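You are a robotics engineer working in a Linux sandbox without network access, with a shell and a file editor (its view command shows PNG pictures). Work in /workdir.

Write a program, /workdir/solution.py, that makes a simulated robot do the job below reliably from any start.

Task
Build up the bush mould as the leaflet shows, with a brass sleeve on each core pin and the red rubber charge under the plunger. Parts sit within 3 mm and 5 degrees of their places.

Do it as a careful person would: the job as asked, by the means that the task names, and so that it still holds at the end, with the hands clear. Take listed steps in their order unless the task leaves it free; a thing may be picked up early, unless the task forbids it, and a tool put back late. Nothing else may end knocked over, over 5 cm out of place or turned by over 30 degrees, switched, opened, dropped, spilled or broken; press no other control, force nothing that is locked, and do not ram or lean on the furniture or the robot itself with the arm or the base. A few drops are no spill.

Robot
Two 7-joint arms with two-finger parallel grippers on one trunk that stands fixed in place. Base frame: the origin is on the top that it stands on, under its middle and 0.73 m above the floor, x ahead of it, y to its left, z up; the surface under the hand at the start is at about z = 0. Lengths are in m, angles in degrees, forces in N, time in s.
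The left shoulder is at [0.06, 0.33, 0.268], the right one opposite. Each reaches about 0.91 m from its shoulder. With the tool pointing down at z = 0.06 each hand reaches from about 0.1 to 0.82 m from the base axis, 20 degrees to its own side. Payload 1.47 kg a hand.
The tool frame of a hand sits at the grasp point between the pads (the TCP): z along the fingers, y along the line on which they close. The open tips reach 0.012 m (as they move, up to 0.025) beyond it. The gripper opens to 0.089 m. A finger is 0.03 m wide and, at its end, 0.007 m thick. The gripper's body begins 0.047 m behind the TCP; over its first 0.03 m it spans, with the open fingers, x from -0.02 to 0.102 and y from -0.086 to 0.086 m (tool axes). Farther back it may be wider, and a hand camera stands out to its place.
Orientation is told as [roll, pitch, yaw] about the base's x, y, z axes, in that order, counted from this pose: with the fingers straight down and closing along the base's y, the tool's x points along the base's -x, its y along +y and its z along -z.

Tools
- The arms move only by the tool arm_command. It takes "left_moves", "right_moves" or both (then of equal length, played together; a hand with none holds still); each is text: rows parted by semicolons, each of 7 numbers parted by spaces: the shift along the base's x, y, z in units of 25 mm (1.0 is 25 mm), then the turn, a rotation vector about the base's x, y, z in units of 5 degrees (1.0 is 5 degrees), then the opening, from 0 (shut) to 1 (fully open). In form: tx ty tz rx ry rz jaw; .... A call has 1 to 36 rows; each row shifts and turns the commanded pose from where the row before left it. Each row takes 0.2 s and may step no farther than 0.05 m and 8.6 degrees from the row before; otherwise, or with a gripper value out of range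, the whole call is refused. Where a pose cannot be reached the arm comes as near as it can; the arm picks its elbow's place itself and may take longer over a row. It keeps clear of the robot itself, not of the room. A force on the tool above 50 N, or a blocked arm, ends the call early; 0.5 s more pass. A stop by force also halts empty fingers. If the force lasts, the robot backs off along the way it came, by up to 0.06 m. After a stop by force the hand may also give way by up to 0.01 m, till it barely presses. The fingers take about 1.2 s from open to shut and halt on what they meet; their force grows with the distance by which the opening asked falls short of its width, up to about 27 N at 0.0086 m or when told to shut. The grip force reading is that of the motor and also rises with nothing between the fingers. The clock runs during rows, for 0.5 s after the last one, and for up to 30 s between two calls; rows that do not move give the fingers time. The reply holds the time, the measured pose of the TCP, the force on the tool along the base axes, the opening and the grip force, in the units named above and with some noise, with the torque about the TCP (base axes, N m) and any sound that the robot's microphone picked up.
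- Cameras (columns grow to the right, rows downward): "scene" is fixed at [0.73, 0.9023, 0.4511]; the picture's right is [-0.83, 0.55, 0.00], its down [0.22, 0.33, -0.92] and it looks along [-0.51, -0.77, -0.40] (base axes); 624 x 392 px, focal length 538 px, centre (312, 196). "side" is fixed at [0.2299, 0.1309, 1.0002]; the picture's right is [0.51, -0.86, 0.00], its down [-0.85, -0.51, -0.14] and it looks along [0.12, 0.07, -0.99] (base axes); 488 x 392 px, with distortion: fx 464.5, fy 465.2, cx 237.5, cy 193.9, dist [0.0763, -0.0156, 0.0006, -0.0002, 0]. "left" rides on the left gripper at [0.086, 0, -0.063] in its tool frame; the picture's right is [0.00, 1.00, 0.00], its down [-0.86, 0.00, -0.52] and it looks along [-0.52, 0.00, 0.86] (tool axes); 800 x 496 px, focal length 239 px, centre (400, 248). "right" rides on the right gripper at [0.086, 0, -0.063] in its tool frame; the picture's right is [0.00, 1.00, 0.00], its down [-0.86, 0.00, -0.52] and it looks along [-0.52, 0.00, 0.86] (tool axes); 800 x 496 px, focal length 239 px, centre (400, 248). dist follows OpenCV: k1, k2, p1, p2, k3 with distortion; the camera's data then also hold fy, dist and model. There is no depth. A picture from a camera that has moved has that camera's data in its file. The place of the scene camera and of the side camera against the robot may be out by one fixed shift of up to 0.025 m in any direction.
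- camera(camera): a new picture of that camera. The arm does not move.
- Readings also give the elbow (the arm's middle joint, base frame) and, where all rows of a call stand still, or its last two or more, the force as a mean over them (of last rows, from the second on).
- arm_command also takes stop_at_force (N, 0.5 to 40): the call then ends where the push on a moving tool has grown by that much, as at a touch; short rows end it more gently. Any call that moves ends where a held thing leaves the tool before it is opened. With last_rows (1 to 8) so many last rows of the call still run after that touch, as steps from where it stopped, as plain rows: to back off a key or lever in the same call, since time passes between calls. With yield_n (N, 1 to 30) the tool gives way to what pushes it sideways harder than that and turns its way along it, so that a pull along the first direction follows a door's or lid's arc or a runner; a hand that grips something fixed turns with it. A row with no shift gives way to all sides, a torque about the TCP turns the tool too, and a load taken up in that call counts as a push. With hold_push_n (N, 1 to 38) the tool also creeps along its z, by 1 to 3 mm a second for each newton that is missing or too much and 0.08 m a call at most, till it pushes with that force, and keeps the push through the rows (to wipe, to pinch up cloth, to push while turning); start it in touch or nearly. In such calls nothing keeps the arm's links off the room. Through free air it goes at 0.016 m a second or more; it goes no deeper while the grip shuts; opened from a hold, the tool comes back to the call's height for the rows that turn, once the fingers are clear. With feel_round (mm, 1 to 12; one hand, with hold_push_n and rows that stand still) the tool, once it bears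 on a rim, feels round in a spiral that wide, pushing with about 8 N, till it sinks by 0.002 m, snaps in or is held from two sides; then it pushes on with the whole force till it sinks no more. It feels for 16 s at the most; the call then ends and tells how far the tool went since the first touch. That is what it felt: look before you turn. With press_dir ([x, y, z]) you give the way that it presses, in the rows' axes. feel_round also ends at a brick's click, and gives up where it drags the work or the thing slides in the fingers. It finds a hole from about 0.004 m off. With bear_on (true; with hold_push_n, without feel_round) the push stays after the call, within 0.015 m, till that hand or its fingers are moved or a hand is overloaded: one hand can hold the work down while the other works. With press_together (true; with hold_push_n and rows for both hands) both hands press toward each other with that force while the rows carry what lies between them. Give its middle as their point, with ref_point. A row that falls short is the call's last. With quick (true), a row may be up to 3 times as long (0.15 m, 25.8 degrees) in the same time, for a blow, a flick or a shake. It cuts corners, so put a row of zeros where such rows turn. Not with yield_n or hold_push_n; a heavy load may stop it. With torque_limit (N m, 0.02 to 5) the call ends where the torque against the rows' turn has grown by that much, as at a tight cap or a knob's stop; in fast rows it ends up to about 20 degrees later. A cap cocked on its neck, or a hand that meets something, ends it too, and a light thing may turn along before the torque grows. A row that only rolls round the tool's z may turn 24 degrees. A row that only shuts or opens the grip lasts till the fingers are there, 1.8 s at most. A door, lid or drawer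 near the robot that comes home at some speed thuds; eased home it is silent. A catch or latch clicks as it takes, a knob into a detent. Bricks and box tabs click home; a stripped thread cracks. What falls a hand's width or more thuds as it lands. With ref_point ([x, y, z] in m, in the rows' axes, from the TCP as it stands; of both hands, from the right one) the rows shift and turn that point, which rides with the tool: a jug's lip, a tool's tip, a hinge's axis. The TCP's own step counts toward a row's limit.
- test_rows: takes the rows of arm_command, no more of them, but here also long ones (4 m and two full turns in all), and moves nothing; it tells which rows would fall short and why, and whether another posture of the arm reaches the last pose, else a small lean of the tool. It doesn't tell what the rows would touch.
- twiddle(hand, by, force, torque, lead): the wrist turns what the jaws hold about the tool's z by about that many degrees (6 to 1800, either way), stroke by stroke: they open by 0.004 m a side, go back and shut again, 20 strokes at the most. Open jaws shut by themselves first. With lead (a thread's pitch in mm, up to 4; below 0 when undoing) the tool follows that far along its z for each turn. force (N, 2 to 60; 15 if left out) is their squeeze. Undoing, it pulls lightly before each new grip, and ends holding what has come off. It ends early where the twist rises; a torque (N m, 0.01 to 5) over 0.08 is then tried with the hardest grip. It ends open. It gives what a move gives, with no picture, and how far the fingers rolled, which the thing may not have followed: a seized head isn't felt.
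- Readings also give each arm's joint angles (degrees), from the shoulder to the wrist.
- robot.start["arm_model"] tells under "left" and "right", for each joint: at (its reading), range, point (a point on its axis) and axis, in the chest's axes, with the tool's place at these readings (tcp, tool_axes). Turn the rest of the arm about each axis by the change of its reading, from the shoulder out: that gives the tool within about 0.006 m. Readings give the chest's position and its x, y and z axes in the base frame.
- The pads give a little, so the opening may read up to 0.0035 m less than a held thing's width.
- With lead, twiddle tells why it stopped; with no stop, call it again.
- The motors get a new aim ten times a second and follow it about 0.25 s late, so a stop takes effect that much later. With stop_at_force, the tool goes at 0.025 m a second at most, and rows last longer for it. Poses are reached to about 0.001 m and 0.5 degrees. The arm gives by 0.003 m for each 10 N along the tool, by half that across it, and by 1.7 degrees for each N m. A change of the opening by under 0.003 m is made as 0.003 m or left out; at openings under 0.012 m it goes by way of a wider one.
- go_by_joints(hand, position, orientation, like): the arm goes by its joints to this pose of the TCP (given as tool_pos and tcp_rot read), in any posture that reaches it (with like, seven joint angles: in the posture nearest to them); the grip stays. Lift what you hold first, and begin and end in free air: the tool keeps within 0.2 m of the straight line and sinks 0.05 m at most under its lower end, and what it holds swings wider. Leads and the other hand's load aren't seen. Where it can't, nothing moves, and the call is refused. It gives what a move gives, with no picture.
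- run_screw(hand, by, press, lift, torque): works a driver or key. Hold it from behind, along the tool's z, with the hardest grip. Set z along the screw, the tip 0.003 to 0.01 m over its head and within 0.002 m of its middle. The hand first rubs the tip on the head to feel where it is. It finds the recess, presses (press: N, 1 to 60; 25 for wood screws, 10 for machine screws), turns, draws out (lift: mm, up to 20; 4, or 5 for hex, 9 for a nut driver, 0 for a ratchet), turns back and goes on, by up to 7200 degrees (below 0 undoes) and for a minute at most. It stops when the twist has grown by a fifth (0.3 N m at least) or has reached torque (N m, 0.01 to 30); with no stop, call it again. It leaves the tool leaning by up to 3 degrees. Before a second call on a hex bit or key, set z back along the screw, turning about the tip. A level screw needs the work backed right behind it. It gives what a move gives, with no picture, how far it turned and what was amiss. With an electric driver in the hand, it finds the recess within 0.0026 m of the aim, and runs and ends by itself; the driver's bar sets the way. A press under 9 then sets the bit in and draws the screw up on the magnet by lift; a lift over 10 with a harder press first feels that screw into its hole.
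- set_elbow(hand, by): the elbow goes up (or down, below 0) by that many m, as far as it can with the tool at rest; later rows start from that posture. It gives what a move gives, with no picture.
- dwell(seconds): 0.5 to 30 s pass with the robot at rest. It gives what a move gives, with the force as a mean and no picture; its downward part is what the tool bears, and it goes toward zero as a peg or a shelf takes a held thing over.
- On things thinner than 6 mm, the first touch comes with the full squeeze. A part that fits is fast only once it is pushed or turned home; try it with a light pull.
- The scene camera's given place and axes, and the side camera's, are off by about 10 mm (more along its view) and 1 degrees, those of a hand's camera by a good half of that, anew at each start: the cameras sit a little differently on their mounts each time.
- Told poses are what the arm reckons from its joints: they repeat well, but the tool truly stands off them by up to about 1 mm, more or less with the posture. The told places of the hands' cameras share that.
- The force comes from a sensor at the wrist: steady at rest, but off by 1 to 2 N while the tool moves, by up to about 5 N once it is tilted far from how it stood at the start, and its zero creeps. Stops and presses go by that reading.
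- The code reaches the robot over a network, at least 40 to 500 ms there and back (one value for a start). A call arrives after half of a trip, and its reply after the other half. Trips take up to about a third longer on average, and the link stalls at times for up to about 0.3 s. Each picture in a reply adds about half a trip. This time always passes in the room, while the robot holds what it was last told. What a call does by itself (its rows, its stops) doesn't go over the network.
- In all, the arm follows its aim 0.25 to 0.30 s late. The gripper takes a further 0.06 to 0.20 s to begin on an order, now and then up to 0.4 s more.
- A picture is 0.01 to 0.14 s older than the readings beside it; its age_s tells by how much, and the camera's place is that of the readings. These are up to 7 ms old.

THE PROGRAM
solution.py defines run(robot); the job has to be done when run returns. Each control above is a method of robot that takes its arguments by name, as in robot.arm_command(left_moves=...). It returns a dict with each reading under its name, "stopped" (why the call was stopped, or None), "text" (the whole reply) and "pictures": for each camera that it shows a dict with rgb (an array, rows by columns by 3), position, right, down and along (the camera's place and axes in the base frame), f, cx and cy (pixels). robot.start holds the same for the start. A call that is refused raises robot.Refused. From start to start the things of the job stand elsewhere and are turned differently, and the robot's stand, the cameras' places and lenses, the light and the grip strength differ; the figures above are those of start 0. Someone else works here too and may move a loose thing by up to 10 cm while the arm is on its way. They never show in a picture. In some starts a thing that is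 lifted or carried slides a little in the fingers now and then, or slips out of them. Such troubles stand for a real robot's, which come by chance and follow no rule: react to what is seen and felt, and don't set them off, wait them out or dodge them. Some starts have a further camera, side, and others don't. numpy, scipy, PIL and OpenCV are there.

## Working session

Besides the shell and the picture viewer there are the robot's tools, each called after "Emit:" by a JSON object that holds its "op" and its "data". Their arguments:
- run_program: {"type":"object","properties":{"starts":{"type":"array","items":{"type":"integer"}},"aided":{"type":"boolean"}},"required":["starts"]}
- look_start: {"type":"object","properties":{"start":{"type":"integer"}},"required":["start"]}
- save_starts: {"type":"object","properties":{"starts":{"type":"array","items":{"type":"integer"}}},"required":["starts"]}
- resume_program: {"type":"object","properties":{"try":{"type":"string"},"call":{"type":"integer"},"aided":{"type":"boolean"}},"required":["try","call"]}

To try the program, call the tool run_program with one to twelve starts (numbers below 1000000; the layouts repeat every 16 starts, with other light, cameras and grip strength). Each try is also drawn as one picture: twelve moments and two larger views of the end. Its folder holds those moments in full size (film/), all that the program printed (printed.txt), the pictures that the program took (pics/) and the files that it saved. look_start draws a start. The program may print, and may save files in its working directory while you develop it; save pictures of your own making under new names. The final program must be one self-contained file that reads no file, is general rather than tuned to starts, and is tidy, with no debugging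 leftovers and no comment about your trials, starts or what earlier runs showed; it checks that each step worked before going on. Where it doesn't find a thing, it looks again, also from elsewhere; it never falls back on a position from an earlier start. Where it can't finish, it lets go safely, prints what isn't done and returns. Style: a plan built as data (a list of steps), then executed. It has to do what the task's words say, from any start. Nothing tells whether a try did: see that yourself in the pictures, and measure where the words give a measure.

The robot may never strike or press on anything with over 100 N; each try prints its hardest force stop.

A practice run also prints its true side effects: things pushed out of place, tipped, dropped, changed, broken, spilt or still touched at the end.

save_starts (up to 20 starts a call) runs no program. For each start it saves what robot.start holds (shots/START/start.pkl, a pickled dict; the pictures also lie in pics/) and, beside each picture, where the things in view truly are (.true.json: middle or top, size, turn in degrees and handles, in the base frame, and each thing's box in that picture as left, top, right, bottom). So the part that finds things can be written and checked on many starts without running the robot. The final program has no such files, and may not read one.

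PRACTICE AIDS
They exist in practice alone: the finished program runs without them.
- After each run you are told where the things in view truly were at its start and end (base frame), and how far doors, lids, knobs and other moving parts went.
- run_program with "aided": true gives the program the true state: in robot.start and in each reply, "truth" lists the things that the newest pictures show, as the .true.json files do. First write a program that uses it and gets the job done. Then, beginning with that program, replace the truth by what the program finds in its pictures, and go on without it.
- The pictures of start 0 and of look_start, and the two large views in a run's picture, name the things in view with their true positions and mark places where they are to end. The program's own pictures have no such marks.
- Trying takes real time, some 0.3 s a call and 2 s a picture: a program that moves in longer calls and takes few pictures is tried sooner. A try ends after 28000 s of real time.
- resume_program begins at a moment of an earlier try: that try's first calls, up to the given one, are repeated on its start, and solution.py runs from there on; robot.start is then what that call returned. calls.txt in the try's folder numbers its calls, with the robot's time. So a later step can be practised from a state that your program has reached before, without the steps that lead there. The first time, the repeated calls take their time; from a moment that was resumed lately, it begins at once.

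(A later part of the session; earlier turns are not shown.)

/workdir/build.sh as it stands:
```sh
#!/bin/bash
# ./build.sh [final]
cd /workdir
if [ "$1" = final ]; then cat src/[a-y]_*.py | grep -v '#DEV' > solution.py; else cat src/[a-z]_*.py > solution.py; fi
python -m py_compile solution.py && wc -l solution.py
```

```bash
cd /workdir && cat src/h_bench.py src/i_hands.py
```

```text
# ---------------------------------------------------------------------------------------------------
# Keeping track of the things
# ---------------------------------------------------------------------------------------------------

SURE, PLAIN, LIKELY = 0.66, 0.55, 0.42  # support: in any picture, in pictures from all round, if nothing fits better
FAINT, FAIR = 0.2, 0.6                  # template scores
FOUND = 0.3                             # support times template score that a thing needs at a new place
STAY = [pose()]
NUDGES = STAY + [pose(x, y) for x, y in ((0.005, 0), (-0.005, 0), (0, 0.005), (0, -0.005))]

# How a part may lie amiss in the pot: the charge aside of the middle, the plunger with one end on the rim
AMISS = {CHARGE: NUDGES[1:], PLUNGER: [pose(z=0.0035, pitch=pitch) for pitch in (-4.5, 4.5)]}
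ROD_IN_PLACE, PLATE_IN_PLACE = spread(0.5, 0.5, 4, 0.5, 0.5, 0.01), spread(3, 3, 1.5, 1.5, 1.5, 3)


def period_of(thing):
    """By how much a thing has to turn on the bench to look the same again; 0 if it always does."""
    if thing.shape.radius:
        return 0 if thing.upright else 180
    return 360 if thing.shape in (BLOCK, LEAFLET) or not thing.upright else 180


@dataclass
class Sighting:
    pose: np.ndarray
    support: float
    score: float = FAIR
    holder: Thing = None

    @property
    def merit(self):
        return self.support * self.score

    @property
    def convinces(self):
        """Whether it leaves no doubt, when it comes from pictures from all round."""
        return self.support > PLAIN or self.support > LIKELY and self.merit > FOUND


class Bench:
    """What is known of the things, and how pictures bring that up to date."""

    def __init__(self):
        self.base, self.block, self.leaflet, self.pot = (Thing(shape, pose()) for shape in (BASE, BLOCK, LEAFLET, POT))
        self.things = [self.base, self.block, self.leaflet, self.pot]
        self.things += [Thing(shape, pose()) for shape in (PLATE, CHARGE, PLUNGER, SLEEVE, SLEEVE, SLEEVE)]
        self.things += [Thing(shape, pose(*at, STORE_FLOOR), self.block) for shape in STORES for at in STORES[shape]]
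        self.missing = [thing for thing in self.things if not thing.holder]
        self.spots = np.zeros((0, 3))  # where parts may be put down, and how much room there is

    @property
    def scene(self):
        return [thing for thing in self.things if (thing.holder or thing) not in self.missing]

    def group(self, thing):
        """A thing's holder, or itself, with all that is set into it."""
        root = thing.holder or thing
        return [root] + [other for other in self.things if other.holder is root]

    def lose(self, thing):
        root = thing.holder or thing
        if root not in self.missing:
            self.missing.append(root)

    def accept(self, thing, sighting):
        move_group(self.group(thing), sighting.pose)
        thing.holder = sighting.holder
        if thing in self.missing:
            self.missing.remove(thing)

    def target(self, step):
        """Where a step's part is to end."""
        play = inverse(self.base.pose) @ self.pot.pose if step.follows_pot and self.pot.holder else pose()
        aside = pose(*step.follows_pot * play[:2, 3], 0, wrap(heading(play), 180))
        return self.base.pose @ pose(step.x, 0, step.seat) @ aside

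    def filled(self, shape, place):
        return any(distance(thing.pose, place) < 0.008
                   for thing in self.things if thing.holder and thing.shape is shape)

    def is_done(self, step):
        return self.filled(step.shape, self.target(step))

    def undone(self, plan):
        return [step for step in plan if not self.is_done(step)]

    def free_spots(self, shape):
        """Where there is room to put a part down, the nearest to the mould first."""
        room = np.hypot(shape.length, shape.height) / 2 + 0.02
        spots = self.spots[self.spots[:, 2] > room] * (1, 1, 0)
        for thing in self.scene:
            if thing.shape is not LEAFLET and thing.bottom < 0.005:
                spots = spots[~thing.contains(spots, room + 0.02)]
        return spots[np.argsort(np.linalg.norm(spots - self.base.middle, axis=1))]

    def is_on_bench(self, place):
        """Whether a place lies well within what was seen of the bench."""
        seen = np.vstack([self.spots[self.spots[:, 2] > 0.04], self.base.middle])[:, :2].astype(np.float32)
        return cv2.pointPolygonTest(cv2.convexHull(seen), place[:2, 3].tolist(), False) > 0

    def is_behind_leaflet(self, place):
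        """Whether a place lies where the leaflet hides what else may stand about."""
        x, y, _ = apply(inverse(self.leaflet.pose), place[:3, 3])
        return x * far_end(self.leaflet.pose) > -0.215 and y > on_leaflet(x, 0)[1]

    def in_socket(self, thing, place, holder, views):
        """How a part shows in a place of the block or the mould; it counts as set in only if it sits true."""
        before, rod, fits = thing.pose, bool(thing.shape.radius), []
        for starts in [STAY, AMISS[thing.shape]] if thing.shape in AMISS and len(views) > 1 else [STAY]:
            thing.pose = place
            share = best_fit(views, [thing], self.scene, place, ROD_IN_PLACE if rod else PLATE_IN_PLACE, starts, 5.0)
            fits.append((share, inverse(place) @ thing.pose))
        log("in socket", thing.shape.name, *["%s %.2f" % (show(off), share) for share, off in fits])  #DEV
        thing.pose, (share, off) = before, fits[-1] if fits[-1][0] > fits[0][0] + 0.05 else fits[0]
        if (distance(off, pose()) > TOLERANCE or angle_between(off, pose()) > TURN_TOLERANCE - 1
                or tilt(off) > TURN_TOLERANCE / 2 or thing.shape is CHARGE and np.hypot(*off[:2, 3]) > CENTRED):
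            return Sighting(place @ off, share)
        return Sighting(place if rod else place @ pose(*off[:2, 3], 0, heading(off)), share, FAIR, holder)

    def in_sockets(self, thing, views):
        places = [(self.block.pose @ pose(*at, STORE_FLOOR), self.block) for at in STORES.get(thing.shape, ())]
        places += [(self.target(step), self.base) for step in PLAN if step.shape is thing.shape]
        return [self.in_socket(thing, *place, views) for place in places if not self.filled(thing.shape, place[0])]

    def sightings(self, views, chart, thing, count, starts=STAY, fallen=False):
        """Where a thing's group shows, the best first; a fallen part may lie any way up, on or in another thing."""
        things = self.group(thing)
        root, before, shape = things[0], things[0].pose, things[0].shape
        others = [other for other in self.scene if other not in things]
        solids = [other for other in others if other.shape is not LEAFLET]
        found, postures, levels = [], [pose()], {max(round(root.bottom, 3), 0.0)}
        if not root.upright:
            postures = [min(fallen_postures(shape), key=lambda posture: abs(tilt(posture) - tilt(before)))]
        if fallen and shape not in (BASE, BLOCK):
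            found, postures = self.in_sockets(root, views), [pose()] + fallen_postures(shape)
            levels = {0.0} | {round(other.top, 3) for other in solids if other.shape.boxes}
        for posture, z in itertools.product(postures, levels):
            move_group(things, posture)
            pattern = joint_template(things) if root.upright else fallen_template(root)
            for frame, score in chart.best_poses(pattern, period_of(root), 2 if z else count, z, solids):
                if score > FAINT and not (fallen and self.is_behind_leaflet(frame)):
                    move_group(things, frame @ posture)
                    share = fit_resting(views, things, others + things, starts, 3.0 if len(views) > 3 else 4.0, solids)
                    found.append(Sighting(root.pose, share, score))
                    if (fallen and shape.radius and not root.upright and share < 0.75
                            and any(solid.contains(root.middle, shape.height / 2) for solid in solids)):
                        share = fit_leaning(views, root, others + things, solids)
                        found.append(Sighting(root.pose, share - 0.05, score))
        move_group(things, before)
        return sorted((sighting for sighting in found if sighting.support > 0), key=lambda sighting: -sighting.merit)

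    def observe(self, thing, views):
        """Finds a thing's group at its last place or near it; tells how far it has moved, or None."""
        things = self.group(thing)
        root, before, middle = things[0], things[0].pose, things[0].middle
        for starts in (STAY, NUDGES):
            move_group(things, before)
            share = fit_resting(views, things, self.scene, starts)
            if share >= SURE:
                break
        else:
            log("   doubt", root.shape.name, share, show(root.pose))  #DEV
            chart = Chart(views, (middle[:2] - 0.13, middle[:2] + 0.13), 0.0015 if root.shape.radius else 0.002)
            found = self.sightings(views, chart, root, 4, NUDGES)
            log_sightings("   search", root, found)  #DEV
            if found and found[0].merit > FOUND and found[0].support > share + 0.08:
                move_group(things, found[0].pose)
            elif share < LIKELY:
                move_group(things, before)
                return None
        if root.upright:
            turn = heading(root.pose) - heading(before)
            move_group(things, root.pose @ pose(yaw=(wrap(turn, period_of(root)) if period_of(root) else 0.0) - turn))
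        swing = np.radians(angle_between(root.pose, before)) * root.shape.length / 2
        return np.linalg.norm(root.middle - middle) + swing


# ---------------------------------------------------------------------------------------------------
# Moving about and looking
# ---------------------------------------------------------------------------------------------------

# Tool poses about the shoulder: bearing, radius, height, spin, pitch
TOUR = [(-45, 0.27, 0.33, 0, 0), (10, 0.27, 0.33, 0, 0), (25, 0.45, 0.33, 0, -15), (-10, 0.52, 0.33, 0, -15),
        (-42, 0.55, 0.33, 0, -15), (-40, 0.48, 0.33, -90, 0), (-5, 0.45, 0.33, -90, 0), (5, 0.45, 0.33, 90, 0),
        (-30, 0.48, 0.33, 90, 0)]
SWEEP = ([(bearing, 0.3, 0.33, 0, 0) for bearing in (-60, -20, 20, 60)]
         + [(bearing, 0.3, 0.33, 90, 0) for bearing in (45, 0, -45)])

# Tool poses about a place that is looked at: spin, height, sideways shift
ALL_ROUND = ((0, 0.16, 0), (-100, 0.13, 0), (-50, 0.075, 0), (40, 0.13, 0), (110, 0.075, 0))
FROM_THREE_SIDES = ((0, 0.16, 0.06), (-90, 0.14, -0.06), (90, 0.14, -0.06))


class Hands:
    """Both arms, one of them at work, and their ways about the bench."""

    def __init__(self, robot, bench):
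        self.arms = self.left, self.right = Arm(robot, "left"), Arm(robot, "right")
        self.arm, self.bench = self.left, bench

    def room(self, arm, without=None):
        return Room(arm, self.arms, [thing for thing in self.bench.scene if thing not in (without, arm.held)])

    def route(self, goal):
        arm = self.arm
        return self.room(arm).route(goal, max(arm.opening, arm.jaw * FULL_OPENING))

    def heed(self, stopped):
        if stopped:
            slipped = self.arm.held and not self.arm.grips
            raise Setback("the part has slipped out of the fingers" if slipped else "something is in the way")

    def follow(self, path):
        self.heed(self.arm.follow(path))

    def go(self, goal, roughly=False):
        """Takes the hand at work along a free route to a pose."""
        arm = self.arm
        self.rise()
        arm.lift_elbow()
        if arm.fell_short or arm.twisted:
            arm.unwind()
        if not arm.held and arm.opening > arm.jaw * FULL_OPENING + 0.005:
            self.follow([arm.tool])
        path = self.route(goal)
        if path is None:
            raise Setback("there is no free route")
        self.follow(path)
        arm.fell_short = distance(arm.tool, goal) > 0.004 or angle_between(arm.tool, goal) > 2.5
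        if arm.fell_short and not roughly:
            raise Setback("the hand didn't get where it was sent")

    def creep(self, goal, step=0.005):
        """A straight move that ends at the first touch."""
        self.heed(self.arm.straight(goal, step, stop_at_force=5))

    def align(self, goal):
        """Brings the tool closely to a pose; it comes in the same way each time, so that the joints' play repeats."""
        arm = self.arm
        away = shifted(goal, *1.2 * MM * unit(np.cross((0, 0, 1), goal[:3, 3] - arm.shoulder))[:2], 3 * MM)
        for _ in range(3):
            if np.linalg.norm((arm.tool - goal)[:2, 3]) < 0.45 * MM and angle_between(arm.tool, goal) < 0.6:
                return
            self.follow([away, away, goal])

    def rise(self):
        """Lifts the hand till it and its load are clear of everything on the bench."""
        arm = self.arm
        height = TRAVEL_HEIGHT - min(lowest_tip(arm.tool, 0.02), arm.load.bottom if arm.held else np.inf)
        if height > 0.003:
            way = self.room(arm).way_up(arm.tool, arm.opening, max(height, 0.012))[0]
            self.follow([shifted(arm.tool, z=0.002), shifted(arm.tool, z=0.006)] + way)

    def park(self):
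        self.go(self.arm.parked)

    def engage(self, arm):
        """Makes an arm the one at work, with its camera calibrated and the other one out of the way."""
        if arm is not self.arm:
            self.park()
            self.arm = arm
        if not arm.calibrated and self.bench.base not in self.bench.missing:
            self.calibrate()

    def unfold(self):
        """Brings both arms from wherever they stand into their elbow-up postures."""
        for arm in (self.right, self.left):
            arm.jaw = 0.15
            arm.straight(shifted(arm.tool, z=max(0.38 - arm.tool[2, 3], 0)))
        self.right.by_joints(self.right.parked)
        self.left.by_joints(self.left.from_polar(*TOUR[0]))

    def tour(self, stops):
        """Pictures of the bench from some poses about the shoulder."""
        views = []
        for bearing, *rest in stops:
            tool = self.arm.from_polar(self.arm.side * bearing, *rest)
            if self.route(tool):
                self.go(tool, roughly=True)
                views.append(self.arm.look())
        return views

    def views_of(self, place, stops):
        """Pictures of a place from above, from as near to some stops as the arm can come."""
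        arm, room, views = self.arm, self.room(self.arm), []
        bearing = arm.to_polar(pose(*place) @ DOWN)[0]
        for spin, height, side in stops:
            for rise, lean in itertools.product((0, 0.06, 0.14), (0, -15, 15, -30, 30)):
                tool = pose(*place, bearing, lean) @ pose(0, 0, height + rise, spin) @ FACING_IN @ pose(-0.02, side)
                if (lowest_tip(tool, 0.02) > TRAVEL_HEIGHT + 0.04 * bool(arm.held)
                        and room.gap([tool], arm.jaw * FULL_OPENING) > 0.015 and self.route(tool)):
                    self.go(tool, roughly=True)
                    views.append(arm.look())
                    break
        return views

    def survey(self):
        """Finds all things, and roughly how the left camera sits; what isn't plain to see stays missing."""
        bench, views = self.bench, self.tour(TOUR)
        if len(views) < 3:
            raise Setback("the bench can't be looked over")
        rough = Chart(views, WORK_AREA, 0.005)
        landmarks = [Thing(shape, frame) for shape in (BASE, POT)
                     for frame, _ in rough.best_poses(template(shape), 180, 1)]
        fit(views, [resting([landmark]) for landmark in landmarks], (), 10, self.left)
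        chart = Chart(views, WORK_AREA, 0.0025)
        for thing in list(bench.missing):
            if thing is bench.leaflet:
                found = bench.sightings(views, Chart(views, LEAFLET_AREA, 0.004), thing, 3, NUDGES)
            else:
                found = bench.sightings(views, chart, thing, 5 if thing.shape.radius else 3)
            log_sightings("found", thing, found)  #DEV
            if found:
                bench.accept(thing, found[0])
                if found[0].merit < FOUND and thing is not bench.leaflet:
                    bench.lose(thing)
        bench.spots = chart.bare_spots([thing for thing in bench.scene if thing is not bench.leaflet])

    def calibrate(self):
        """Finds how the camera of the arm at work sits, from pictures of the mould from all round."""
        arm, bench = self.arm, self.bench
        things, arm.jaw = bench.group(bench.base), 0.6
        views = self.views_of((*bench.base.pose[:2, 3], max(thing.top for thing in things)), ALL_ROUND)
        if len(views) < 3:
            raise Setback("the mould can't be looked at from all round")
        known, mount, results = bench.base.pose, arm.mount, []
        for shift in [np.zeros(3), *0.012 * np.eye(3), *-0.012 * np.eye(3)]:
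            arm.mount = mount @ pose(*shift)
            move_group(things, known)
            for reach in (10, 3):
                fit(views, [resting(things)], bench.scene, reach, arm)
            share = np.median([support([view], things, bench.scene) for view in views])
            results.append((share, arm.mount, bench.base.pose))
            log("calibrate", arm.name, show(arm.mount @ pose(yaw=-90)), show(bench.base.pose), [round(support([view], things, bench.scene), 2) for view in views])  #DEV
            if share > SURE:
                break
        share, arm.mount, seen = max(results, key=lambda result: result[0])
        if share < LIKELY:
            arm.mount = mount
            move_group(things, known)
            bench.lose(bench.base)
            raise Setback("the mould isn't where it was")
        move_group(things, pose(*seen[:2, 3], 0, heading(seen)))
        arm.calibrated = True

    def look_round(self, place, within):
        """Pictures of a place from three sides, and their chart so far around it."""
        bench, views = self.bench, self.views_of((*place[:2], 0.02), FROM_THREE_SIDES)
        for holder in (bench.base, bench.block):
            if views and holder not in bench.missing and np.linalg.norm(holder.middle - place) < 0.15:
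                bench.observe(holder, views)
        return views, Chart(views, (place[:2] - within, place[:2] + within), 0.0015)

    def searches(self, thing):
        """Pictures and charts in which a missing thing may show: of its last place, then of ever more of the bench."""
        self.engage(self.arm)
        yield self.look_round(thing.middle, 0.2)
        for arm, stops in ((self.left, TOUR), (self.left, SWEEP), (self.right, SWEEP)):
            if not self.arm.held:
                self.engage(arm)
            views = self.tour(stops)
            yield views, Chart(views, REACHED_AREA, 0.0025)

    def seek(self, thing):
        """Looks for a missing thing, and again from close by wherever it seems to show; a fair sight comes last."""
        bench, fair = self.bench, []
        for views, chart in self.searches(thing):
            found = bench.sightings(views, chart, thing, 5, NUDGES, fallen=True) if views else []
            log_sightings("seek", thing, found)  #DEV
            for sighting in [sighting for sighting in found if sighting.support > 0.35][:3]:
                views, chart = self.look_round(Thing(thing.shape, sighting.pose).middle, 0.03)
                close = bench.sightings(views, chart, thing, 2, NUDGES, fallen=True) if len(views) > 1 else []
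                log_sightings("close", thing, close)  #DEV
                if any(sighting.convinces for sighting in close):
                    return bench.accept(thing, max(close, key=lambda sighting: sighting.support))
                fair += [sighting for sighting in close if sighting.support > (LIKELY + PLAIN) / 2]
        if not fair:
            raise Lost(f"the {thing.shape.name} can't be found")
        bench.accept(thing, max(fair, key=lambda sighting: sighting.support))
```

```bash
cd /workdir && cat src/j_job.py src/z_dev.py; cat tmp/resume.py
```

```text
# ---------------------------------------------------------------------------------------------------
# Carrying out the plan
# ---------------------------------------------------------------------------------------------------

ATTEMPTS, SEARCH_COST = 12, 5  # attempts at a step, and how many of them a vain search uses up
SKEWS = (0, 6, -6, 12, -12, 18, -18)
HEAVY = (PLATE, POT)  # these don't tip to meet fingers that lean sideways
SLIDING_PUSH = {CHARGE: 3, PLUNGER: 8, PLATE: 14, POT: 14}  # newtons

# Stood on either end like this, the plunger tips onto its underside
TOPPLING = {PLUNGER: [shifted(settled(PLUNGER, pose(pitch=85 * end)), 0.04 * end) for end in (1, -1)]}

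# How a part may sit in the fingers, the likeliest first: its spread, and the shifts that it is looked for at
HOLDS = ((spread(0.4, 1, 0.4, 0.5, 0.5, 0.7), STAY),
         (spread(0.5, 1, 4, 0.7, 2, 0.7), [pose(z=z) for z in (0, 0.004, -0.004, -0.008, -0.012)]),
         (spread(3, 1, 3, 0.7, 4, 0.7), [pose(x) for x in (0, 0.005, -0.005)] + [pose(pitch=10), pose(pitch=-10)]))


class Job:
    def __init__(self, robot):
        self.bench = Bench()
        self.hands = Hands(robot, self.bench)
        self.tries_with_hold = 0

    def expect(self, thing, views, within):
        """Makes sure that a thing is still about where it was."""
        moved = self.bench.observe(thing, views)
        if moved is None:
            self.bench.lose(thing)
        if moved is None or moved > within:
            raise Setback(f"the {(thing.holder or thing).shape.name} isn't where it was")

    # ---- taking a part ----

    def rooms(self, thing):
        """The room that each arm has around a thing, with the cost of using that arm; the one at work first."""
        arms = sorted(self.hands.arms, key=lambda arm: arm is not self.hands.arm)
        return [(self.hands.room(arm, thing), cost) for arm, cost in zip(arms, (0.0, 1.2))]

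    def fetch(self, step):
        """Takes a part for a step; if none can go straight to its place, one is first brought to where it can."""
        bench, shape = self.bench, step.shape
        parts = [thing for thing in bench.scene if thing.shape is shape and thing.holder is not bench.base]
        parts.sort(key=lambda thing: distance(thing.pose, bench.base.pose))
        grips = upright_grips(shape, step.tips, step.drops_in)
        for thing in parts:
            if step.drops_in and thing.upright and distance(thing.pose, bench.target(step)) < 0.009:
                return self.slide(thing, [bench.target(step)], step.floor)
            grip = thing.upright and plan_grip(self.rooms(thing), thing, grips, bench.target(step), step.floor)
            if grip:
                return self.take(thing, grip)
        for thing in parts:
            if thing.upright:
                kinds = [upright_grips(shape, step.tips, skews=(0,) if shape in HEAVY else SKEWS)]
            elif shape.radius:
                kinds = [lying_grips(shape), scooping_grips(shape)]
            elif tilt(thing.pose) > 160:
                kinds = [upending_grips(shape)]
            else:
                return self.tip_back(thing)
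            for grips in kinds:
                grip = plan_grip(self.rooms(thing), thing, grips)
                if grip:
                    self.take(thing, grip)
                    return self.put_down()
            if not shape.radius:
                return self.slide(thing, self.roomier_places(thing, kinds[0]))
        raise Setback("there is no way to grip it")

    def take(self, thing, grip):
        """Comes down over a part, looking at it twice, grips it and lifts it."""
        hands, arm = self.hands, grip.arm
        log("grip", arm.name, grip.cost, show(grip.pads @ DOWN), round(grip.span, 3), round(grip.opening, 3), grip.skew)  #DEV
        hands.engage(arm)
        arm.jaw, slack = grip.opening / FULL_OPENING, 0.0 if thing.upright else 0.005
        pick = grip.pick_tool(thing)
        arm.tried.append(pick)
        height = max(TRAVEL_HEIGHT, thing.top + 0.03) - lowest_tip(pick, 0.02)
        hands.go(hands.room(arm, thing).way_up(pick, grip.opening, height)[0][-1])
        self.expect(thing, [arm.look()], 0.008 + slack)
        hands.creep(raised(grip.pick_tool(thing), thing.top + 0.012))
        self.expect(thing, [arm.look()], 0.005 + slack)
        pick = grip.pick_tool(thing)
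        if hands.room(arm, thing).gap([pick], grip.opening) <= 0:
            raise Setback("there is no room for the hand")
        hands.align(shifted(pick, z=arm.tool[2, 3] - pick[2, 3]))
        hands.creep(pick, 0.003)
        log("at pick", show(inverse(pick) @ arm.tool))  #DEV
        if thing.upright:
            view = arm.look()
            self.expect(thing, [view], 0.003)
            if thing.holder:
                best_fit([view], [thing], self.bench.scene, thing.pose, spread(1, 1, 0.1, 0.1, 0.1, 0.01), STAY, 3.0)
        arm.set_opening(0)
        thing.holder, arm.held = None, thing
        arm.hold = arm.firm_hold = grip.hold(thing, arm.tool)
        if not arm.grips or arm.opening > grip.span + 0.0025 + slack:
            arm.release()
            self.bench.lose(thing)
            raise Setback("the grip missed")
        hands.rise()
        self.check_hold(arm.look())

    def check_hold(self, view):
        """Measures how the part sits in the fingers, and whether it has slid."""
        arm = self.hands.arm
        if not arm.grips:
            raise Setback("the part isn't in the fingers")
        thing, points = arm.held, Thing(arm.held.shape, pose()).skin()
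        pivot = pose(*(view.tool @ pad_frame(thing.shape))[:3, 3], bearing_of(view.tool[:, 1]) - 90)
        fits = []
        for doubt, starts in HOLDS:
            thing.pose = view.tool @ arm.firm_hold
            fits.append((best_fit([view], [thing], (), pivot, doubt, starts, 4.0), thing.pose))
        log("hold", *[(round(s, 2), show(inverse(pivot) @ f @ inverse(view.tool @ arm.firm_hold) @ pivot)) for s, f in fits])  #DEV
        best = max(range(len(fits)), key=lambda rank: fits[rank][0] - 0.2 * rank)
        (before, seen), (after, _) = (view.project(apply(fits[rank][1], points)) for rank in (0, best))
        arm.hold = inverse(view.tool) @ fits[0][1]
        if np.linalg.norm(after - before, axis=1)[seen].mean() > 3:
            log("SLID", best, np.linalg.norm(after - before, axis=1)[seen].mean())  #DEV
            arm.hold = arm.firm_hold = inverse(view.tool) @ fits[best][1]
        view.load = arm.load
        log_hold(view)  #DEV

    # ---- setting a part to rights ----

    def find_rest(self):
        """A tool pose that stands the held part on a free spot or, failing that, lays it there as it hangs."""
        arm, room = self.hands.arm, self.hands.room(self.hands.arm)
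        shape = arm.held.shape
        spots = [spot for spot in self.bench.free_spots(shape) if 0.25 < np.hypot(*(spot - arm.shoulder)[:2]) < 0.65]
        postures = [(posture, -0.003) for posture in [pose()] + TOPPLING.get(shape, [])]
        for posture, lowest in postures + [(settled(shape, arm.load.pose), -np.inf)]:
            tool = posture @ inverse(arm.hold)
            tips = lowest_tip(tool, shape.width)
            for spot in spots[::3] if tips > lowest else ():
                tools = [pose(*spot[:2], max(0, 0.001 - tips), yaw) @ tool for yaw in range(0, 360, 20)]
                index = best_pose(room, tools, shape.width, arm.opening + 0.009, TRAVEL_HEIGHT, 1.5)[1]
                if index is not None and self.hands.route(shifted(tools[index], z=TRAVEL_HEIGHT)):
                    return tools[index]
        raise Setback("there is nowhere to put it down")

    def put_down(self):
        hands, arm = self.hands, self.hands.arm
        hands.rise()
        hands.go(shifted(self.find_rest(), z=TRAVEL_HEIGHT))
        self.check_hold(arm.look())
        rest, thing = self.find_rest(), arm.held
        hands.go(shifted(rest, z=TRAVEL_HEIGHT))
        hands.creep(shifted(rest, z=0.008))
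        touched = arm.straight(shifted(rest, z=-0.006), 0.001, stop_at_force=3)
        if not (touched and arm.grips):
            raise Setback("it didn't come to rest")
        log("put down", show(arm.load.pose))  #DEV
        thing.pose = pose(*arm.load.middle[:2], 0, heading(arm.load.pose))
        if not arm.load.upright:
            self.bench.lose(thing)
        arm.release()
        hands.rise()

    def tip_back(self, thing):
        """Pushes a flat part that lies on its side over onto its underside."""
        way = unit(-thing.pose[:3, 2] * (1, 1, 0))
        start = pose(*(thing.middle - way * (thing.shape.height / 2 + 0.02))[:2], 0, bearing_of(way))
        tools = [raised(start @ pose(yaw=yaw, pitch=lean) @ DOWN, thing.top - 0.008)
                 for yaw in (90, -90) for lean in (0, 20, -20)]
        for room, _ in self.rooms(thing):
            free = [tool for tool in tools if room.gap([shifted(tool, *by * way) for by in (0, 0.02, 0.04)], 0) > 0.002]
            if free:
                self.hands.engage(room.arm)
                room.arm.jaw = 0.0
                self.hands.go(raised(free[0], TRAVEL_HEIGHT))
                self.bench.lose(thing)
                self.hands.creep(free[0])
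                self.hands.creep(shifted(free[0], *0.04 * way), 0.003)
                return
        raise Setback("it lies on its side, with no room to tip it back")

    def roomier_places(self, thing, grips):
        """The places to which a flat part can be slid unhindered and where it can be gripped, the best first."""
        shape, rooms, places = thing.shape, self.rooms(thing), []
        room = rooms[0][0]
        needed = np.clip(room.load_gap(shape, thing.pose) - MM, 0, 0.005)
        for far, way in itertools.product((0.05, 0.1), circle(0, 0, 0, 1, 12)):
            *stops, place = (shifted(thing.pose, *by * way) for by in np.linspace(0.01, far, 7))
            if self.bench.is_on_bench(place) and all(room.load_gap(shape, stop) > needed for stop in stops + [place]):
                grip = plan_grip(rooms, Thing(shape, place), grips)
                if grip:
                    places.append((grip.cost + 15 * far + 20 * distance(place, self.bench.base.pose), place))
        return [place for _, place in sorted(places, key=lambda entry: entry[0])]

    def slide(self, thing, targets, floor=0.0):
        """Slides a flat part to the first of some targets that a hand can take it to, pressing on its top."""
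        hands, rooms = self.hands, self.rooms(thing)
        arm, path = next(filter(None, (plan_slide(rooms, thing, target, floor) for target in targets)), (None, None))
        if path is None:
            raise Setback("there is no room to grip it or to slide it")
        hands.engage(arm)
        arm.jaw = 0.0
        hands.go(raised(path[0], TRAVEL_HEIGHT))
        self.bench.lose(thing)
        hands.creep(shifted(path[0], z=0.012))
        if arm.straight(shifted(path[0], z=-0.009), 0.001, stop_at_force=2):
            path = [shifted(tool, z=arm.tool[2, 3] - tool[2, 3]) for tool in path[:1] * 2 + path]
            arm.follow(path, hold_push_n=SLIDING_PUSH[thing.shape], press_dir=[0, 0, -1])

    # ---- setting it in ----

    def check_charge(self, views):
        """Makes sure, before it is covered, that the charge still lies in its place."""
        bench = self.bench
        for thing, step in itertools.product(bench.group(bench.base), PLAN):
            if thing.shape is step.shape is CHARGE:
                seen = bench.in_socket(thing, thing.pose, bench.base, views)
                if seen.support > PLAIN and np.hypot(*(seen.pose - bench.target(step))[:2, 3]) > 0.0025:
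                    thing.holder, thing.pose = None, seen.pose
                    raise Setback("the rubber charge has shifted")

    def enters(self):
        """Whether the held part passes the rim under it; a brush stops one light push, a catch stops both."""
        arm = self.hands.arm
        inside = shifted(arm.tool, z=-0.007)
        return not all(arm.straight(inside, 0.0005, stop_at_force=3) for _ in range(2))

    def bring(self, step):
        """Carries the held part to its place's mouth, looking at the mould on the way; gives the seated tool pose."""
        hands, base = self.hands, self.bench.base
        arm, shape = hands.arm, step.shape
        turn = best_place(hands.room(arm), shape, inverse(arm.hold), self.bench.target(step), step.floor)[1]
        if turn is None:
            raise Setback("it can't be set in as it is held")

        def tool_at(height, shift=(0, 0)):
            return self.bench.target(step) @ pose(*shift, height - step.seat) @ turn @ inverse(arm.hold)

        arm.tried.append(tool_at(max(step.seat, step.floor - step.tips[0])))
        high, views = max(TRAVEL_HEIGHT, step.mouth + 0.025), []
        for side in (0.09, -0.09) if step.hides_mould else (0,):
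            stops = (shifted(tool_at(high) @ pose(y=side), z=rise) for rise in (0, 0.05, 0.1))
            stop = next(filter(hands.route, stops), None)
            if stop is not None:
                hands.go(stop)
                views.append(arm.look())
                self.check_hold(views[-1])
        if not views:
            raise Setback("the mould can't be looked at")
        self.expect(base, views, 0.008)
        self.check_charge(views)
        if step.hides_mould:
            hands.go(tool_at(high))
        for shift in step.probes or [(0, 0)]:
            hands.creep(tool_at(step.mouth + 0.012, shift))
            view = arm.look()
            self.check_hold(view)
            if not step.hides_mould:
                self.expect(base, [view], 0.004)
            hands.creep(tool_at(step.mouth + 0.003, shift), 0.003)
            hands.align(tool_at(step.mouth + 0.003, shift))
            log("at mouth", shift, show(inverse(tool_at(step.mouth + 0.003, shift)) @ arm.tool))  #DEV
            if not step.probes or self.enters():
                return tool_at(step.seat, shift)
            hands.follow([shifted(arm.tool, z=0.005)])
        raise Setback("it doesn't go in")

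    def push_home(self, step, seated):
        """Lowers the held part till it is seated, or as far as the fingers can go with it."""
        arm = self.hands.arm
        lowest = seated[2, 3] + max(-0.008, step.floor + 0.002 - lowest_tip(seated, arm.opening))

        def short_by():
            return min(arm.load.pose[2, 3] - step.seat, arm.tool[2, 3] - lowest)

        for force in (8, 12) if step.follows_pot else (8, 8, None, 12, 16):
            if force:
                arm.straight(shifted(arm.tool, z=lowest - arm.tool[2, 3]), 0.0015, stop_at_force=force)
            else:
                arm.follow([arm.tool], hold_push_n=8, feel_round=3, press_dir=[0, 0, -1])
            log("underside at", force, (arm.tool @ arm.hold)[2, 3].round(4))  #DEV
            if short_by() > TOLERANCE / 2 or not arm.grips:
                self.check_hold(arm.look())
            if short_by() < TOLERANCE / 2:
                return
        if short_by() > TOLERANCE:
            raise Setback("it doesn't go in")

    def set_in(self, step):
        """Sets the held part in its place, lets it go and checks it there."""
        hands, bench = self.hands, self.bench
        arm, thing = hands.arm, hands.arm.held
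        self.push_home(step, self.bring(step))
        if not step.hides_mould:
            self.expect(bench.base, [arm.look()], 0.003)
        log("before release", show(inverse(bench.target(step)) @ arm.load.pose))  #DEV
        arm.release()
        thing.pose = bench.target(step)
        bench.lose(thing)
        hands.creep(raised(arm.tool, max(thing.top, step.floor) + 0.025))
        views = [arm.look()]
        if step.follows_pot:
            views += hands.views_of(thing.middle, FROM_THREE_SIDES)
        self.check_place(step, thing, views)

    def check_place(self, step, thing, views):
        """Counts a part as set in if it plainly sits true; if not, it stays missing and is looked at from all round."""
        bench = self.bench
        bench.accept(thing, Sighting(bench.target(step), 0.0))
        bench.observe(bench.base, views)
        sighting = bench.in_socket(thing, bench.target(step), bench.base, views)
        if sighting.holder and sighting.convinces:
            bench.accept(thing, sighting)
        else:
            bench.lose(thing)

    # ---- the whole job ----

    def take_stock(self):
        """Gets the hand clear after a setback, and looks for whatever is missing."""
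        hands, arm = self.hands, self.hands.arm
        if arm.held and not arm.grips:
            arm.held.pose = pose(*arm.load.middle[:2], 0, heading(arm.tool))
            self.bench.lose(arm.held)
            arm.release()
        hands.rise()
        while self.bench.missing:
            hands.seek(self.bench.missing[0])

    def attempt(self, step):
        """One try at a step. A held part that isn't this step's, or that twice wouldn't go in, is first put down."""
        hands = self.hands
        self.take_stock()
        if self.bench.is_done(step):
            return
        if hands.arm.held and (hands.arm.held.shape is not step.shape or self.tries_with_hold >= 2):
            self.put_down()
        if not hands.arm.held:
            self.tries_with_hold = 0
            self.fetch(step)
        if hands.arm.held:
            self.tries_with_hold += 1
            self.set_in(step)

    def carry_out(self, plan):
        """Works on the first step that isn't done, till all are or one has used up its attempts."""
        attempts = dict.fromkeys(plan, 0)
        while (steps := self.bench.undone(plan)) and attempts[steps[0]] < ATTEMPTS:
            step = steps[0]
            if not attempts[step]:
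                for arm in self.hands.arms:
                    arm.tried.clear()
            attempts[step] += 1
            try:
                self.attempt(step)
                if self.bench.is_done(step): log("==== done:", step.title)  #DEV
            except Setback as setback:
                print(f"{step.title}: {setback}")
                attempts[step] += SEARCH_COST if isinstance(setback, Lost) else 0
                log("SETBACK", setback)  #DEV

    def withdraw(self):
        """Lets go of whatever is still held, and takes the hands clear."""
        hands = self.hands
        for action in (self.put_down, hands.park) if hands.arm.held and hands.arm.grips else (hands.park,):
            try:
                action()
            except Setback as setback:
                print(f"withdrawing: {setback}")


def run(robot):
    job = Job(robot)
    start_log(job)  #DEV
    try:
        job.hands.unfold()
        job.hands.survey()
        job.carry_out(PLAN)
    except Setback as setback:
        print(setback)
    job.withdraw()
    left = ", ".join(step.title for step in job.bench.undone(PLAN))
    print(f"Not done: {left}" if left else "The mould is built.")


import pickle, time, traceback
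LOG = {"job": None, "views": [], "file": None, "truth": None, "last": {}}
TRUE_NAMES = {"mould base": "base", "mould plunger": "plunger", "mould leaflet": "leaflet"}


def show(frame):
    import warnings; warnings.simplefilter("ignore")
    return "(%.1f %.1f %.1f | %.1f %.1f %.1f)" % (*frame[:3, 3] * 1000, *Rotation.from_matrix(frame[:3, :3]).as_euler("ZYX", degrees=True))


def log(*words):
    if LOG["file"] is None:
        LOG["file"] = open("log.txt", "w")
    LOG["file"].write(" ".join("%.2f" % w if isinstance(w, float) and abs(w) > .1 else str(w) for w in words) + "\n")
    LOG["file"].flush()


def log_sightings(tag, thing, found):
    log(tag, thing.shape.name, *["%s%s%s %.2f*%.2f" % ((Thing(thing.shape, f.pose).middle * 1000).round().astype(int).tolist(), "u" if tilt(f.pose) < 20 else "l", "S" if f.holder else "", f.support, f.score) for f in found[:3]])


def start_log(job):
    LOG["job"] = job


def log_reply(arm, reply):
    log("    %.1f %s %s F%s T%s w%.1f g%.0f j%s %s" % (reply["time_s"], arm.name[0], show(arm.tool @ DOWN), arm.force.round(1).tolist(),
        np.round(reply[arm.name + "_ft_torque"], 2).tolist(), arm.opening * 1000, arm.squeeze, arm.angles[[2, 3, 6]].round().astype(int).tolist(), (reply["stopped"] or "")[:160]))
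    sounds = [l for l in reply.get("text", "").splitlines() if "sound" in l.lower() or "heard" in l.lower()]
    if sounds: log("SOUND", sounds)
    if reply["stopped"] and "as much as was asked" not in reply["stopped"]: log("STOPPED", reply["stopped"][:200])


def true_things():
    truth = LOG["truth"] or []
    return truth.get("things", []) if isinstance(truth, dict) else truth


def log_hold(view):
    near = [t for t in true_things() if TRUE_NAMES.get(t["name"], t["name"]) == view.load.shape.name]
    if near:
        t = min(near, key=lambda t: np.linalg.norm(np.array(t["centre"]) - view.load.middle))
        log("   true-est", ((np.array(t["centre"]) - view.load.middle) @ view.tool[:3, :3] * 1000).round(1).tolist(), "tilt true", t["tilt"], "est %.1f" % tilt(view.load.pose))


def log_view(view, picture):
    job = LOG["job"]
    index = len(LOG["views"])
    LOG["views"].append(dict(pic={k: v for k, v in picture.items() if k != "rgb"}, arm=view.arm.name, tool=view.tool, mount=view.arm.mount, opening=view.opening,
                             scene=[(t.shape.name, t.pose, t.holder and t.holder.shape.name, t is view.arm.held) for t in job.bench.scene], hold=view.arm.hold, firm=view.arm.firm_hold, truth=true_things()))
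    log("    view", index)
    pickle.dump(LOG["views"], open("views.pkl", "wb"))


class Spy:
    def __init__(self, robot):
        self.robot = robot

    def __getattr__(self, name):
        return getattr(self.robot, name)

    def camera(self, **args):
        reply = self.robot.camera(**args)
        LOG["truth"] = reply.get("truth")
        return reply


real_run = run


def run(robot):
    try:
        real_run(Spy(robot))
    except Exception:
        log(traceback.format_exc())
        print(traceback.format_exc()[-300:])
# usage: resume.py RUN "log text" [steps]   -> appends a state-restoring run() to the dev build; prints the call number
import sys,pickle,re,base64,glob,subprocess,numpy as np
run,text=sys.argv[1:3];count=int(sys.argv[3]) if len(sys.argv)>3 else 99
d=glob.glob(f'/workdir/runs/*{run}')[-1];L=open(d+'/log.txt').read().splitlines()
k=next(i for i,l in enumerate(L) if text in l)
t=[float(m.group(1)) for l in L[:k] if (m:=re.match(r' +([\d.]+) [lr] ',l))][-1]
last={m.group(1):1 for l in L[:k] if (m:=re.match(r' +[\d.]+ ([lr]) ',l))};who=[m.group(1) for l in L[:k] if (m:=re.match(r' +[\d.]+ ([lr]) ',l))][-1]
vi=next(int(l.split()[1]) for l in L[k:] if l.startswith('    view')) if any(l.startswith('    view') for l in L[k:]) else -1
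M=pickle.load(open(d+'/views.pkl','rb'));m=M[vi]
call=[int(l.split()[0]) for l in open(d+'/calls.txt') if l[0].isdigit() and float(l.split()[1])<=t+0.06 and 'camera' not in l][-1]
st=pickle.load(open('/workdir/shots/0/start.pkl','rb'))
for p in st['pictures'].values(): p.pop('rgb')
st={k:v for k,v in st.items() if k not in('text','truth')}
state=dict(start=st,scene=m['scene'],who=who,arms={x['arm']:x['mount'] for x in M[:vi%len(M)]})
subprocess.run('/workdir/build.sh')
open('/workdir/solution.py','a').write(f'''

def real_run(robot):
    import base64, types
    S = pickle.loads(base64.b64decode({base64.b64encode(pickle.dumps(state))!r}))
    fake = types.SimpleNamespace(**{{n: getattr(robot, n) for n in ("arm_command", "camera", "go_by_joints", "set_elbow", "dwell", "Refused")}}, start=S["start"])
    job = Job(fake); start_log(job); bench = job.bench
    free = list(bench.things)
    for name, frame, holder, held in S["scene"]:
        thing = next(t for t in free if t.shape.name == name); free.remove(thing)
        thing.pose, thing.holder = frame, {{"base": bench.base, "pin block": bench.block, None: None}}[holder]
    for thing in free: thing.holder = None
    bench.missing = free
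    grid = np.mgrid[0.2:0.6:0.02, -0.05:0.45:0.02].reshape(2, -1).T
    bench.spots = np.c_[grid, np.full(len(grid), 0.2)]
    for arm in job.hands.arms:
        arm.read(robot.start); arm.jaw = arm.opening / FULL_OPENING
        if arm.name in S["arms"]:
            arm.mount, arm.calibrated = S["arms"][arm.name], True
        if arm.name[0] == S["who"]: job.hands.arm = arm
    if "HOOK" in globals(): HOOK(job)
    job.carry_out(PLAN[:len(PLAN) - len(bench.undone(PLAN)) + {count}])
    print("left:", [step.title for step in bench.undone(PLAN)])
    job.withdraw()
''')
print('try',d.split('/')[-1],'call',call,'time',t)
```

```bash
cd /workdir && ls runs/049_start3010 runs/049_start3010/pics | tail -40; ls runs/049_start3010/pics | wc -l; f=$(ls runs/049_start3010/pics/*.json | tail -1); cat $f; cat tmp/harness.py | head -60; cat tmp/dev.py
```

```text
208_right.json
208_right.png
214_right.json
214_right.png
217_right.json
217_right.png
219_right.json
219_right.png
221_right.json
221_right.png
224_right.json
224_right.png
227_right.json
227_right.png
229_right.json
229_right.png
231_right.json
231_right.png
234_right.json
234_right.png
237_right.json
237_right.png
239_right.json
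239_right.png
242_right.json
242_right.png
244_right.json
244_right.png
247_right.json
247_right.png
251_right.json
251_right.png
253_right.json
253_right.png
255_right.json
255_right.png
258_right.json
258_right.png
261_right.json
261_right.png
186
{"position": [0.2068, 0.4097, 0.1788], "right": [0.6606, 0.7507, 0.0021], "down": [0.6837, -0.6028, 0.4113], "along": [0.31, -0.2703, -0.9115], "f": 238.8, "cx": 400.0, "cy": 248.0, "age_s": 0.026}# usage: harness.py LAYOUT STEPS_DONE [hookfile]  -> dev build that sets its state from the true layout
import sys,subprocess,base64
args=sys.argv[1:]
exec(open('/workdir/tmp/mc2.py').read().split("if __name__=='__main__':\n    l=15")[0])
l,done=int(args[0]),int(args[1]);job=make(l,done);b=job.bench
st=pickle.load(open('/workdir/shots/0/start.pkl','rb'))
for p in st['pictures'].values(): p.pop('rgb')
st={k:v for k,v in st.items() if k not in('text','truth')}
state=dict(start=st,things=[(t.pose,None if t.holder is None else b.things.index(t.holder)) for t in b.things],spots=spots(l).astype(np.float32))
subprocess.run('/workdir/build.sh')
open('/workdir/solution.py','a').write(f'''

def real_run(robot):
    import base64, types
    S = pickle.loads(base64.b64decode({base64.b64encode(pickle.dumps(state))!r}))
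    fake = types.SimpleNamespace(**{{n: getattr(robot, n) for n in ("arm_command", "camera", "go_by_joints", "set_elbow", "dwell", "Refused")}}, start=S["start"])
    job = Job(fake); start_log(job); bench = job.bench
    for thing, (frame, holder) in zip(bench.things, S["things"]):
        thing.pose, thing.holder = frame, None if holder is None else bench.things[holder]
    bench.missing, bench.spots = [], S["spots"]
    for arm in job.hands.arms:
        arm.read(robot.start); arm.jaw = arm.opening / FULL_OPENING
    plain = job.slide
    def slide(thing, targets, floor=0.0):
        print("slide", thing.shape.name, show(thing.pose), "to", show(targets[0]) if targets else None); log("SLIDE")
        plain(thing, targets, floor); log("SLID")
        print("  tool", job.hands.arm.name, show(job.hands.arm.tool @ DOWN))
        job.take_stock(); print("  now", show(thing.pose))
    job.slide = slide
    HOOK(job)
    print("left:", [step.title for step in bench.undone(PLAN)])
    job.withdraw()

'''+open(args[2]).read())
import sys,pickle,glob,time,types
sys.path.insert(0,'/workdir/tmp')
from plot import things as truth_things
from sv import survey
def log_reply(*a): pass
def log_view(v,p): v.rgb=p['rgb']
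def log(*a): pass
def log_sightings(*a): pass
def show(f): return ""
for f in sorted(glob.glob('/workdir/src/[a-h]_*.py')): exec(compile(open(f).read(),f,'exec'))
np.set_printoptions(precision=3,suppress=True,linewidth=170)
NAMES={'mould base':BASE,'cavity plate':PLATE,'transfer pot':POT,'rubber charge':CHARGE,'mould plunger':PLUNGER,'mould leaflet':LEAFLET,'pin block':BLOCK,'brass sleeve':SLEEVE,'core pin':CORE_PIN,'guide pin':GUIDE_PIN}
def true_scene(l):
    out=[]
    for t in truth_things(l):
        if t['name'] in NAMES:
            s=NAMES[t['name']];yaw=t['yaw']
            out.append(Thing(s,pose(*t['centre'][:2],t['foot_top_z'][0],yaw)))
    return out
def survey_views(l):
    arm=types.SimpleNamespace(mount=np.eye(4),held=None,hold=None);V=[]
    for s in survey(l):
        arm.mount=inverse(s['tool'])@camera_pose(s['pic']);arm.tool=s['tool'];arm.load=None;arm.opening=s['opening'];V.append(View(s['pic'],arm));V[-1].rgb=s['pic']['rgb']
    return arm,V
def draw(v,things,scene=(),k=2):
    im=cv2.resize(v.rgb,None,fx=k,fy=k,interpolation=cv2.INTER_CUBIC)
    for t in things:
        P,q,n,dk=v.visible_edges(t,scene)
        for p,d in zip(q,dk): cv2.circle(im,tuple(((p+.5)*k*16-8).astype(int)),12,(255,0,255) if d else (0,255,0),-1,cv2.LINE_AA,4)
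    return im
def mstr(m): return f"{m[:3,3]*1000} {Rotation.from_matrix(m[:3,:3]).as_rotvec(degrees=True)}"
SH={s.name:s for s in NAMES.values()}
class Replay:
    def __init__(s,run):
        s.dir=glob.glob(f'/workdir/runs/*{run}')[-1];s.meta=pickle.load(open(s.dir+'/views.pkl','rb'))
        s.files=sorted((f for f in glob.glob(s.dir+'/pics/*.png') if not f.split('/')[-1].startswith('000_')),key=lambda f:int(f.split('/')[-1].split('_')[0]))
    def get(s,i):
        m=s.meta[i];arm=types.SimpleNamespace(mount=m['lens']@m['mount'] if 'lens' in m else m['mount'],tool=m['tool'] if 'tool' in m else camera_pose(m['pic'])@inverse(m['lens']),load=None,opening=m['opening'],name=m['arm'],held=None,hold=None)
        v=View(dict(m['pic'],rgb=cv2.imread(s.files[i])[...,::-1].copy()),arm);sc=[];held=None
        for n,p,h,hd in m['scene']:
            sc.append(Thing(SH[n],p,h))
            if hd: held=sc[-1];held.pose=v.tool@m['hold']
        for t in sc: t.holder=next((o for o in sc if o.shape.name==t.holder),None)
        if held: arm.held=held;arm.hold=m['hold'];v.load=Thing(held.shape,held.pose)
        return v,sc,held
def crop(im,k=2,box=(230,60,570,400)): return im[box[1]*k:box[3]*k,box[0]*k:box[2]*k]
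def tile(ims,n,path='/workdir/tmp/a.png'):
    ims=list(ims)
    while len(ims)%n: ims.append(0*ims[0])
    cv2.imwrite(path,np.vstack([np.hstack(ims[i:i+n]) for i in range(0,len(ims),n)])[...,::-1])
def show(f): return "(%.1f %.1f %.1f | %.1f %.1f %.1f)" % (*f[:3,3]*1000,*Rotation.from_matrix(f[:3,:3]).as_euler("ZYX",degrees=True))
```

```bash
cd /workdir && cat tmp/mc2.py; cat src/a_geometry.py src/c_steps.py; cat tmp/ed.py
```

```text
exec(open('/workdir/tmp/mc.py').read().split("if __name__")[0])
import os
def spots(l):
    f=f'/workdir/tmp/spots{l}.npy'
    if not os.path.exists(f):
        arm,V=survey_views(l);np.save(f,Chart(V,WORK_AREA,0.0025).bare_spots([t for t in true_scene(l) if t.shape is not LEAFLET]))
    return np.load(f)
def report(job,step,t,tag):
    job.bench.spots=spots(l);t0=time.time()
    places=job.roomier_places(t,upright_grips(step.shape,step.tips,skews=SKEWS));t1=time.time();rooms=job.rooms(t)
    for n,p in enumerate(places):
        r=plan_slide(rooms,t,p)
        if r: break
    else: print(tag,t.middle[:2],'NO SLIDE',len(places),round(time.time()-t0));return
    arm,path=r
    print(tag,t.middle[:2],'by',(p-t.pose)[:2,3],n,len(places),arm.name,'tool',show(inverse(t.pose)@path[0]@DOWN),'tilt %.0f'%tilt(path[0]@DOWN),round(t1-t0),round(time.time()-t1),flush=True)
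if __name__=='__main__':
    l=15;job=make(15,8);t=next(x for x in job.bench.things if x.shape is PLATE);t.pose=pose(.773,-.038,0,180);report(job,PLAN[8],t,'2015')
    for part in (0,1):
        for l,si,k in pickle.load(open(f'/workdir/tmp/bad{part}.pkl','rb')):
            job=make(l,si);step=PLAN[si];b=job.bench
            t=next(x for x in b.things if x.shape is step.shape and x.holder is not b.base)
            displace(job,t,np.random.default_rng([l,si,k]));report(job,step,t,f'{l} {step.title} {k}')
"""Builds up the bush mould as its leaflet shows.

The hand cameras find the parts by their known outlines. Each part is looked at from close by, gripped,
measured again in the fingers, set in its place by feel and checked there before the next one is taken.
"""
import itertools
from dataclasses import dataclass, field, replace

import cv2
import numpy as np
from scipy.spatial.transform import Rotation

# ---------------------------------------------------------------------------------------------------
# Poses: 4 x 4 matrices, lengths in metres, angles in degrees
# ---------------------------------------------------------------------------------------------------

MM = 0.001
DOWN = np.diag([-1.0, 1.0, -1.0, 1.0])


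def pose(x=0.0, y=0.0, z=0.0, yaw=0.0, pitch=0.0, roll=0.0):
    out = np.eye(4)
    out[:3, :3] = Rotation.from_euler("ZYX", [yaw, pitch, roll], degrees=True).as_matrix()
    out[:3, 3] = x, y, z
    return out


def twist(step):
    """The pose made of a shift and a rotation vector in radians."""
    out = np.eye(4)
    out[:3, :3] = Rotation.from_rotvec(step[3:]).as_matrix()
    out[:3, 3] = step[:3]
    return out


def inverse(frame):
    return np.linalg.inv(frame)


def apply(frame, points):
    return np.asarray(points) @ frame[:3, :3].T + frame[:3, 3]


def shifted(frame, x=0.0, y=0.0, z=0.0):
    out = frame.copy()
    out[:3, 3] += x, y, z
    return out


def bearing_of(direction):
    return np.degrees(np.arctan2(direction[1], direction[0]))


def heading(frame):
    return bearing_of(frame[:, 0])


def tilt(frame):
    return np.degrees(np.arccos(np.clip(frame[2, 2], -1, 1)))


def angle_between(a, b):
    return np.degrees(Rotation.from_matrix(a[:3, :3].T @ b[:3, :3]).magnitude())


def distance(a, b):
    return float(np.linalg.norm(a[:3, 3] - b[:3, 3]))


def wrap(angle, period=360.0):
    return (angle + period / 2) % period - period / 2


def unit(vectors):
    return vectors / (np.linalg.norm(vectors, axis=-1, keepdims=True) + 1e-12)


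def spaced(start, end, step):
    """Points along a segment, about a step apart, ends included."""
    count = max(2, int(np.linalg.norm(np.subtract(end, start)) / step) + 2)
    return np.linspace(start, end, count)


def corners(low, high):
    return np.array(list(itertools.product(*zip(low, high))))


def circle(x, y, z, radius, count):
    angles = np.arange(count) * 2 * np.pi / count
    return np.c_[x + radius * np.cos(angles), y + radius * np.sin(angles), np.full(count, z)]


class Setback(Exception):
    """Something didn't go as planned; the step may be tried again."""


class Lost(Setback):
    """A thing wasn't found anywhere on the bench."""


# ---------------------------------------------------------------------------------------------------
# The plan: the leaflet's steps in their order
# ---------------------------------------------------------------------------------------------------

@dataclass(frozen=True)
class Step:
    title: str
    shape: Shape
    x: float      # its place along the base
    seat: float   # the height of its underside once it is home
    mouth: float  # the height of its underside when it first meets the mould
    floor: float  # the height of the face that the fingers have to stay above
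    tips: tuple   # how far down the part the fingers may reach, the best first
    follows_pot: float = 0.0  # the share of the pot's play that its place goes along with
    probes: tuple = ()        # the shifts at which a part that has no lead-in is tried, till it goes in

    @property
    def drops_in(self):
        """Whether the part falls the last bit, because the fingers can't go down with it."""
        return self.seat + self.tips[0] < self.floor

    @property
    def hides_mould(self):
        """Whether the part is so large that the camera can't see the mould past it."""
        return self.shape.length > 0.1


AROUND = tuple(sorted(((0.0013 * x, 0.0012 * y) for x in range(-2, 3) for y in range(-1, 2)),
                      key=lambda shift: np.hypot(shift[0], 1.5 * shift[1])))
PLAN = ([Step(f"core pin {n}", CORE_PIN, x, 0.010, 0.028, 0.028, (0.027,)) for n, x in enumerate(CORE_PLACES, 1)]
        + [Step(f"sleeve {n}", SLEEVE, x, 0.028, 0.053, 0.028, (0.009, 0.013)) for n, x in enumerate(CORE_PLACES, 1)]
        + [Step(f"guide pin {n}", GUIDE_PIN, x, 0.010, 0.028, 0.028, (0.044,)) for n, x in enumerate(GUIDE_PLACES, 1)]
        + [Step("cavity plate", PLATE, 0, 0.028, 0.074, 0.028, (0.009, 0.014)),
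           Step("transfer pot", POT, 0, 0.054, 0.074, 0.054, (0.008, 0.013)),
           Step("rubber charge", CHARGE, 0, 0.060, 0.078, 0.078, (0.005,), follows_pot=0.5),
           Step("plunger", PLUNGER, 0, 0.071, 0.078, 0.078, (0.014,), follows_pot=0.8, probes=AROUND)])
TOLERANCE, TURN_TOLERANCE = 0.003, 5.0
CENTRED = 0.0018  # the charge lies loose, so it is held to this, which leaves room for the pot's play


def sub(path, old, new, n=1):
    path='/workdir/src/'+path
    s=open(path).read()
    assert s.count(old)==n, (path, old, s.count(old))
    open(path,'w').write(s.replace(old,new))
def between(path, start, end, new):
    path='/workdir/src/'+path
    s=open(path).read()
    assert s.count(start)==1,(start,s.count(start))
    i=s.index(start);j=s.index(end,i+1) if end else len(s)
    open(path,'w').write(s[:i]+new+s[j:])
```

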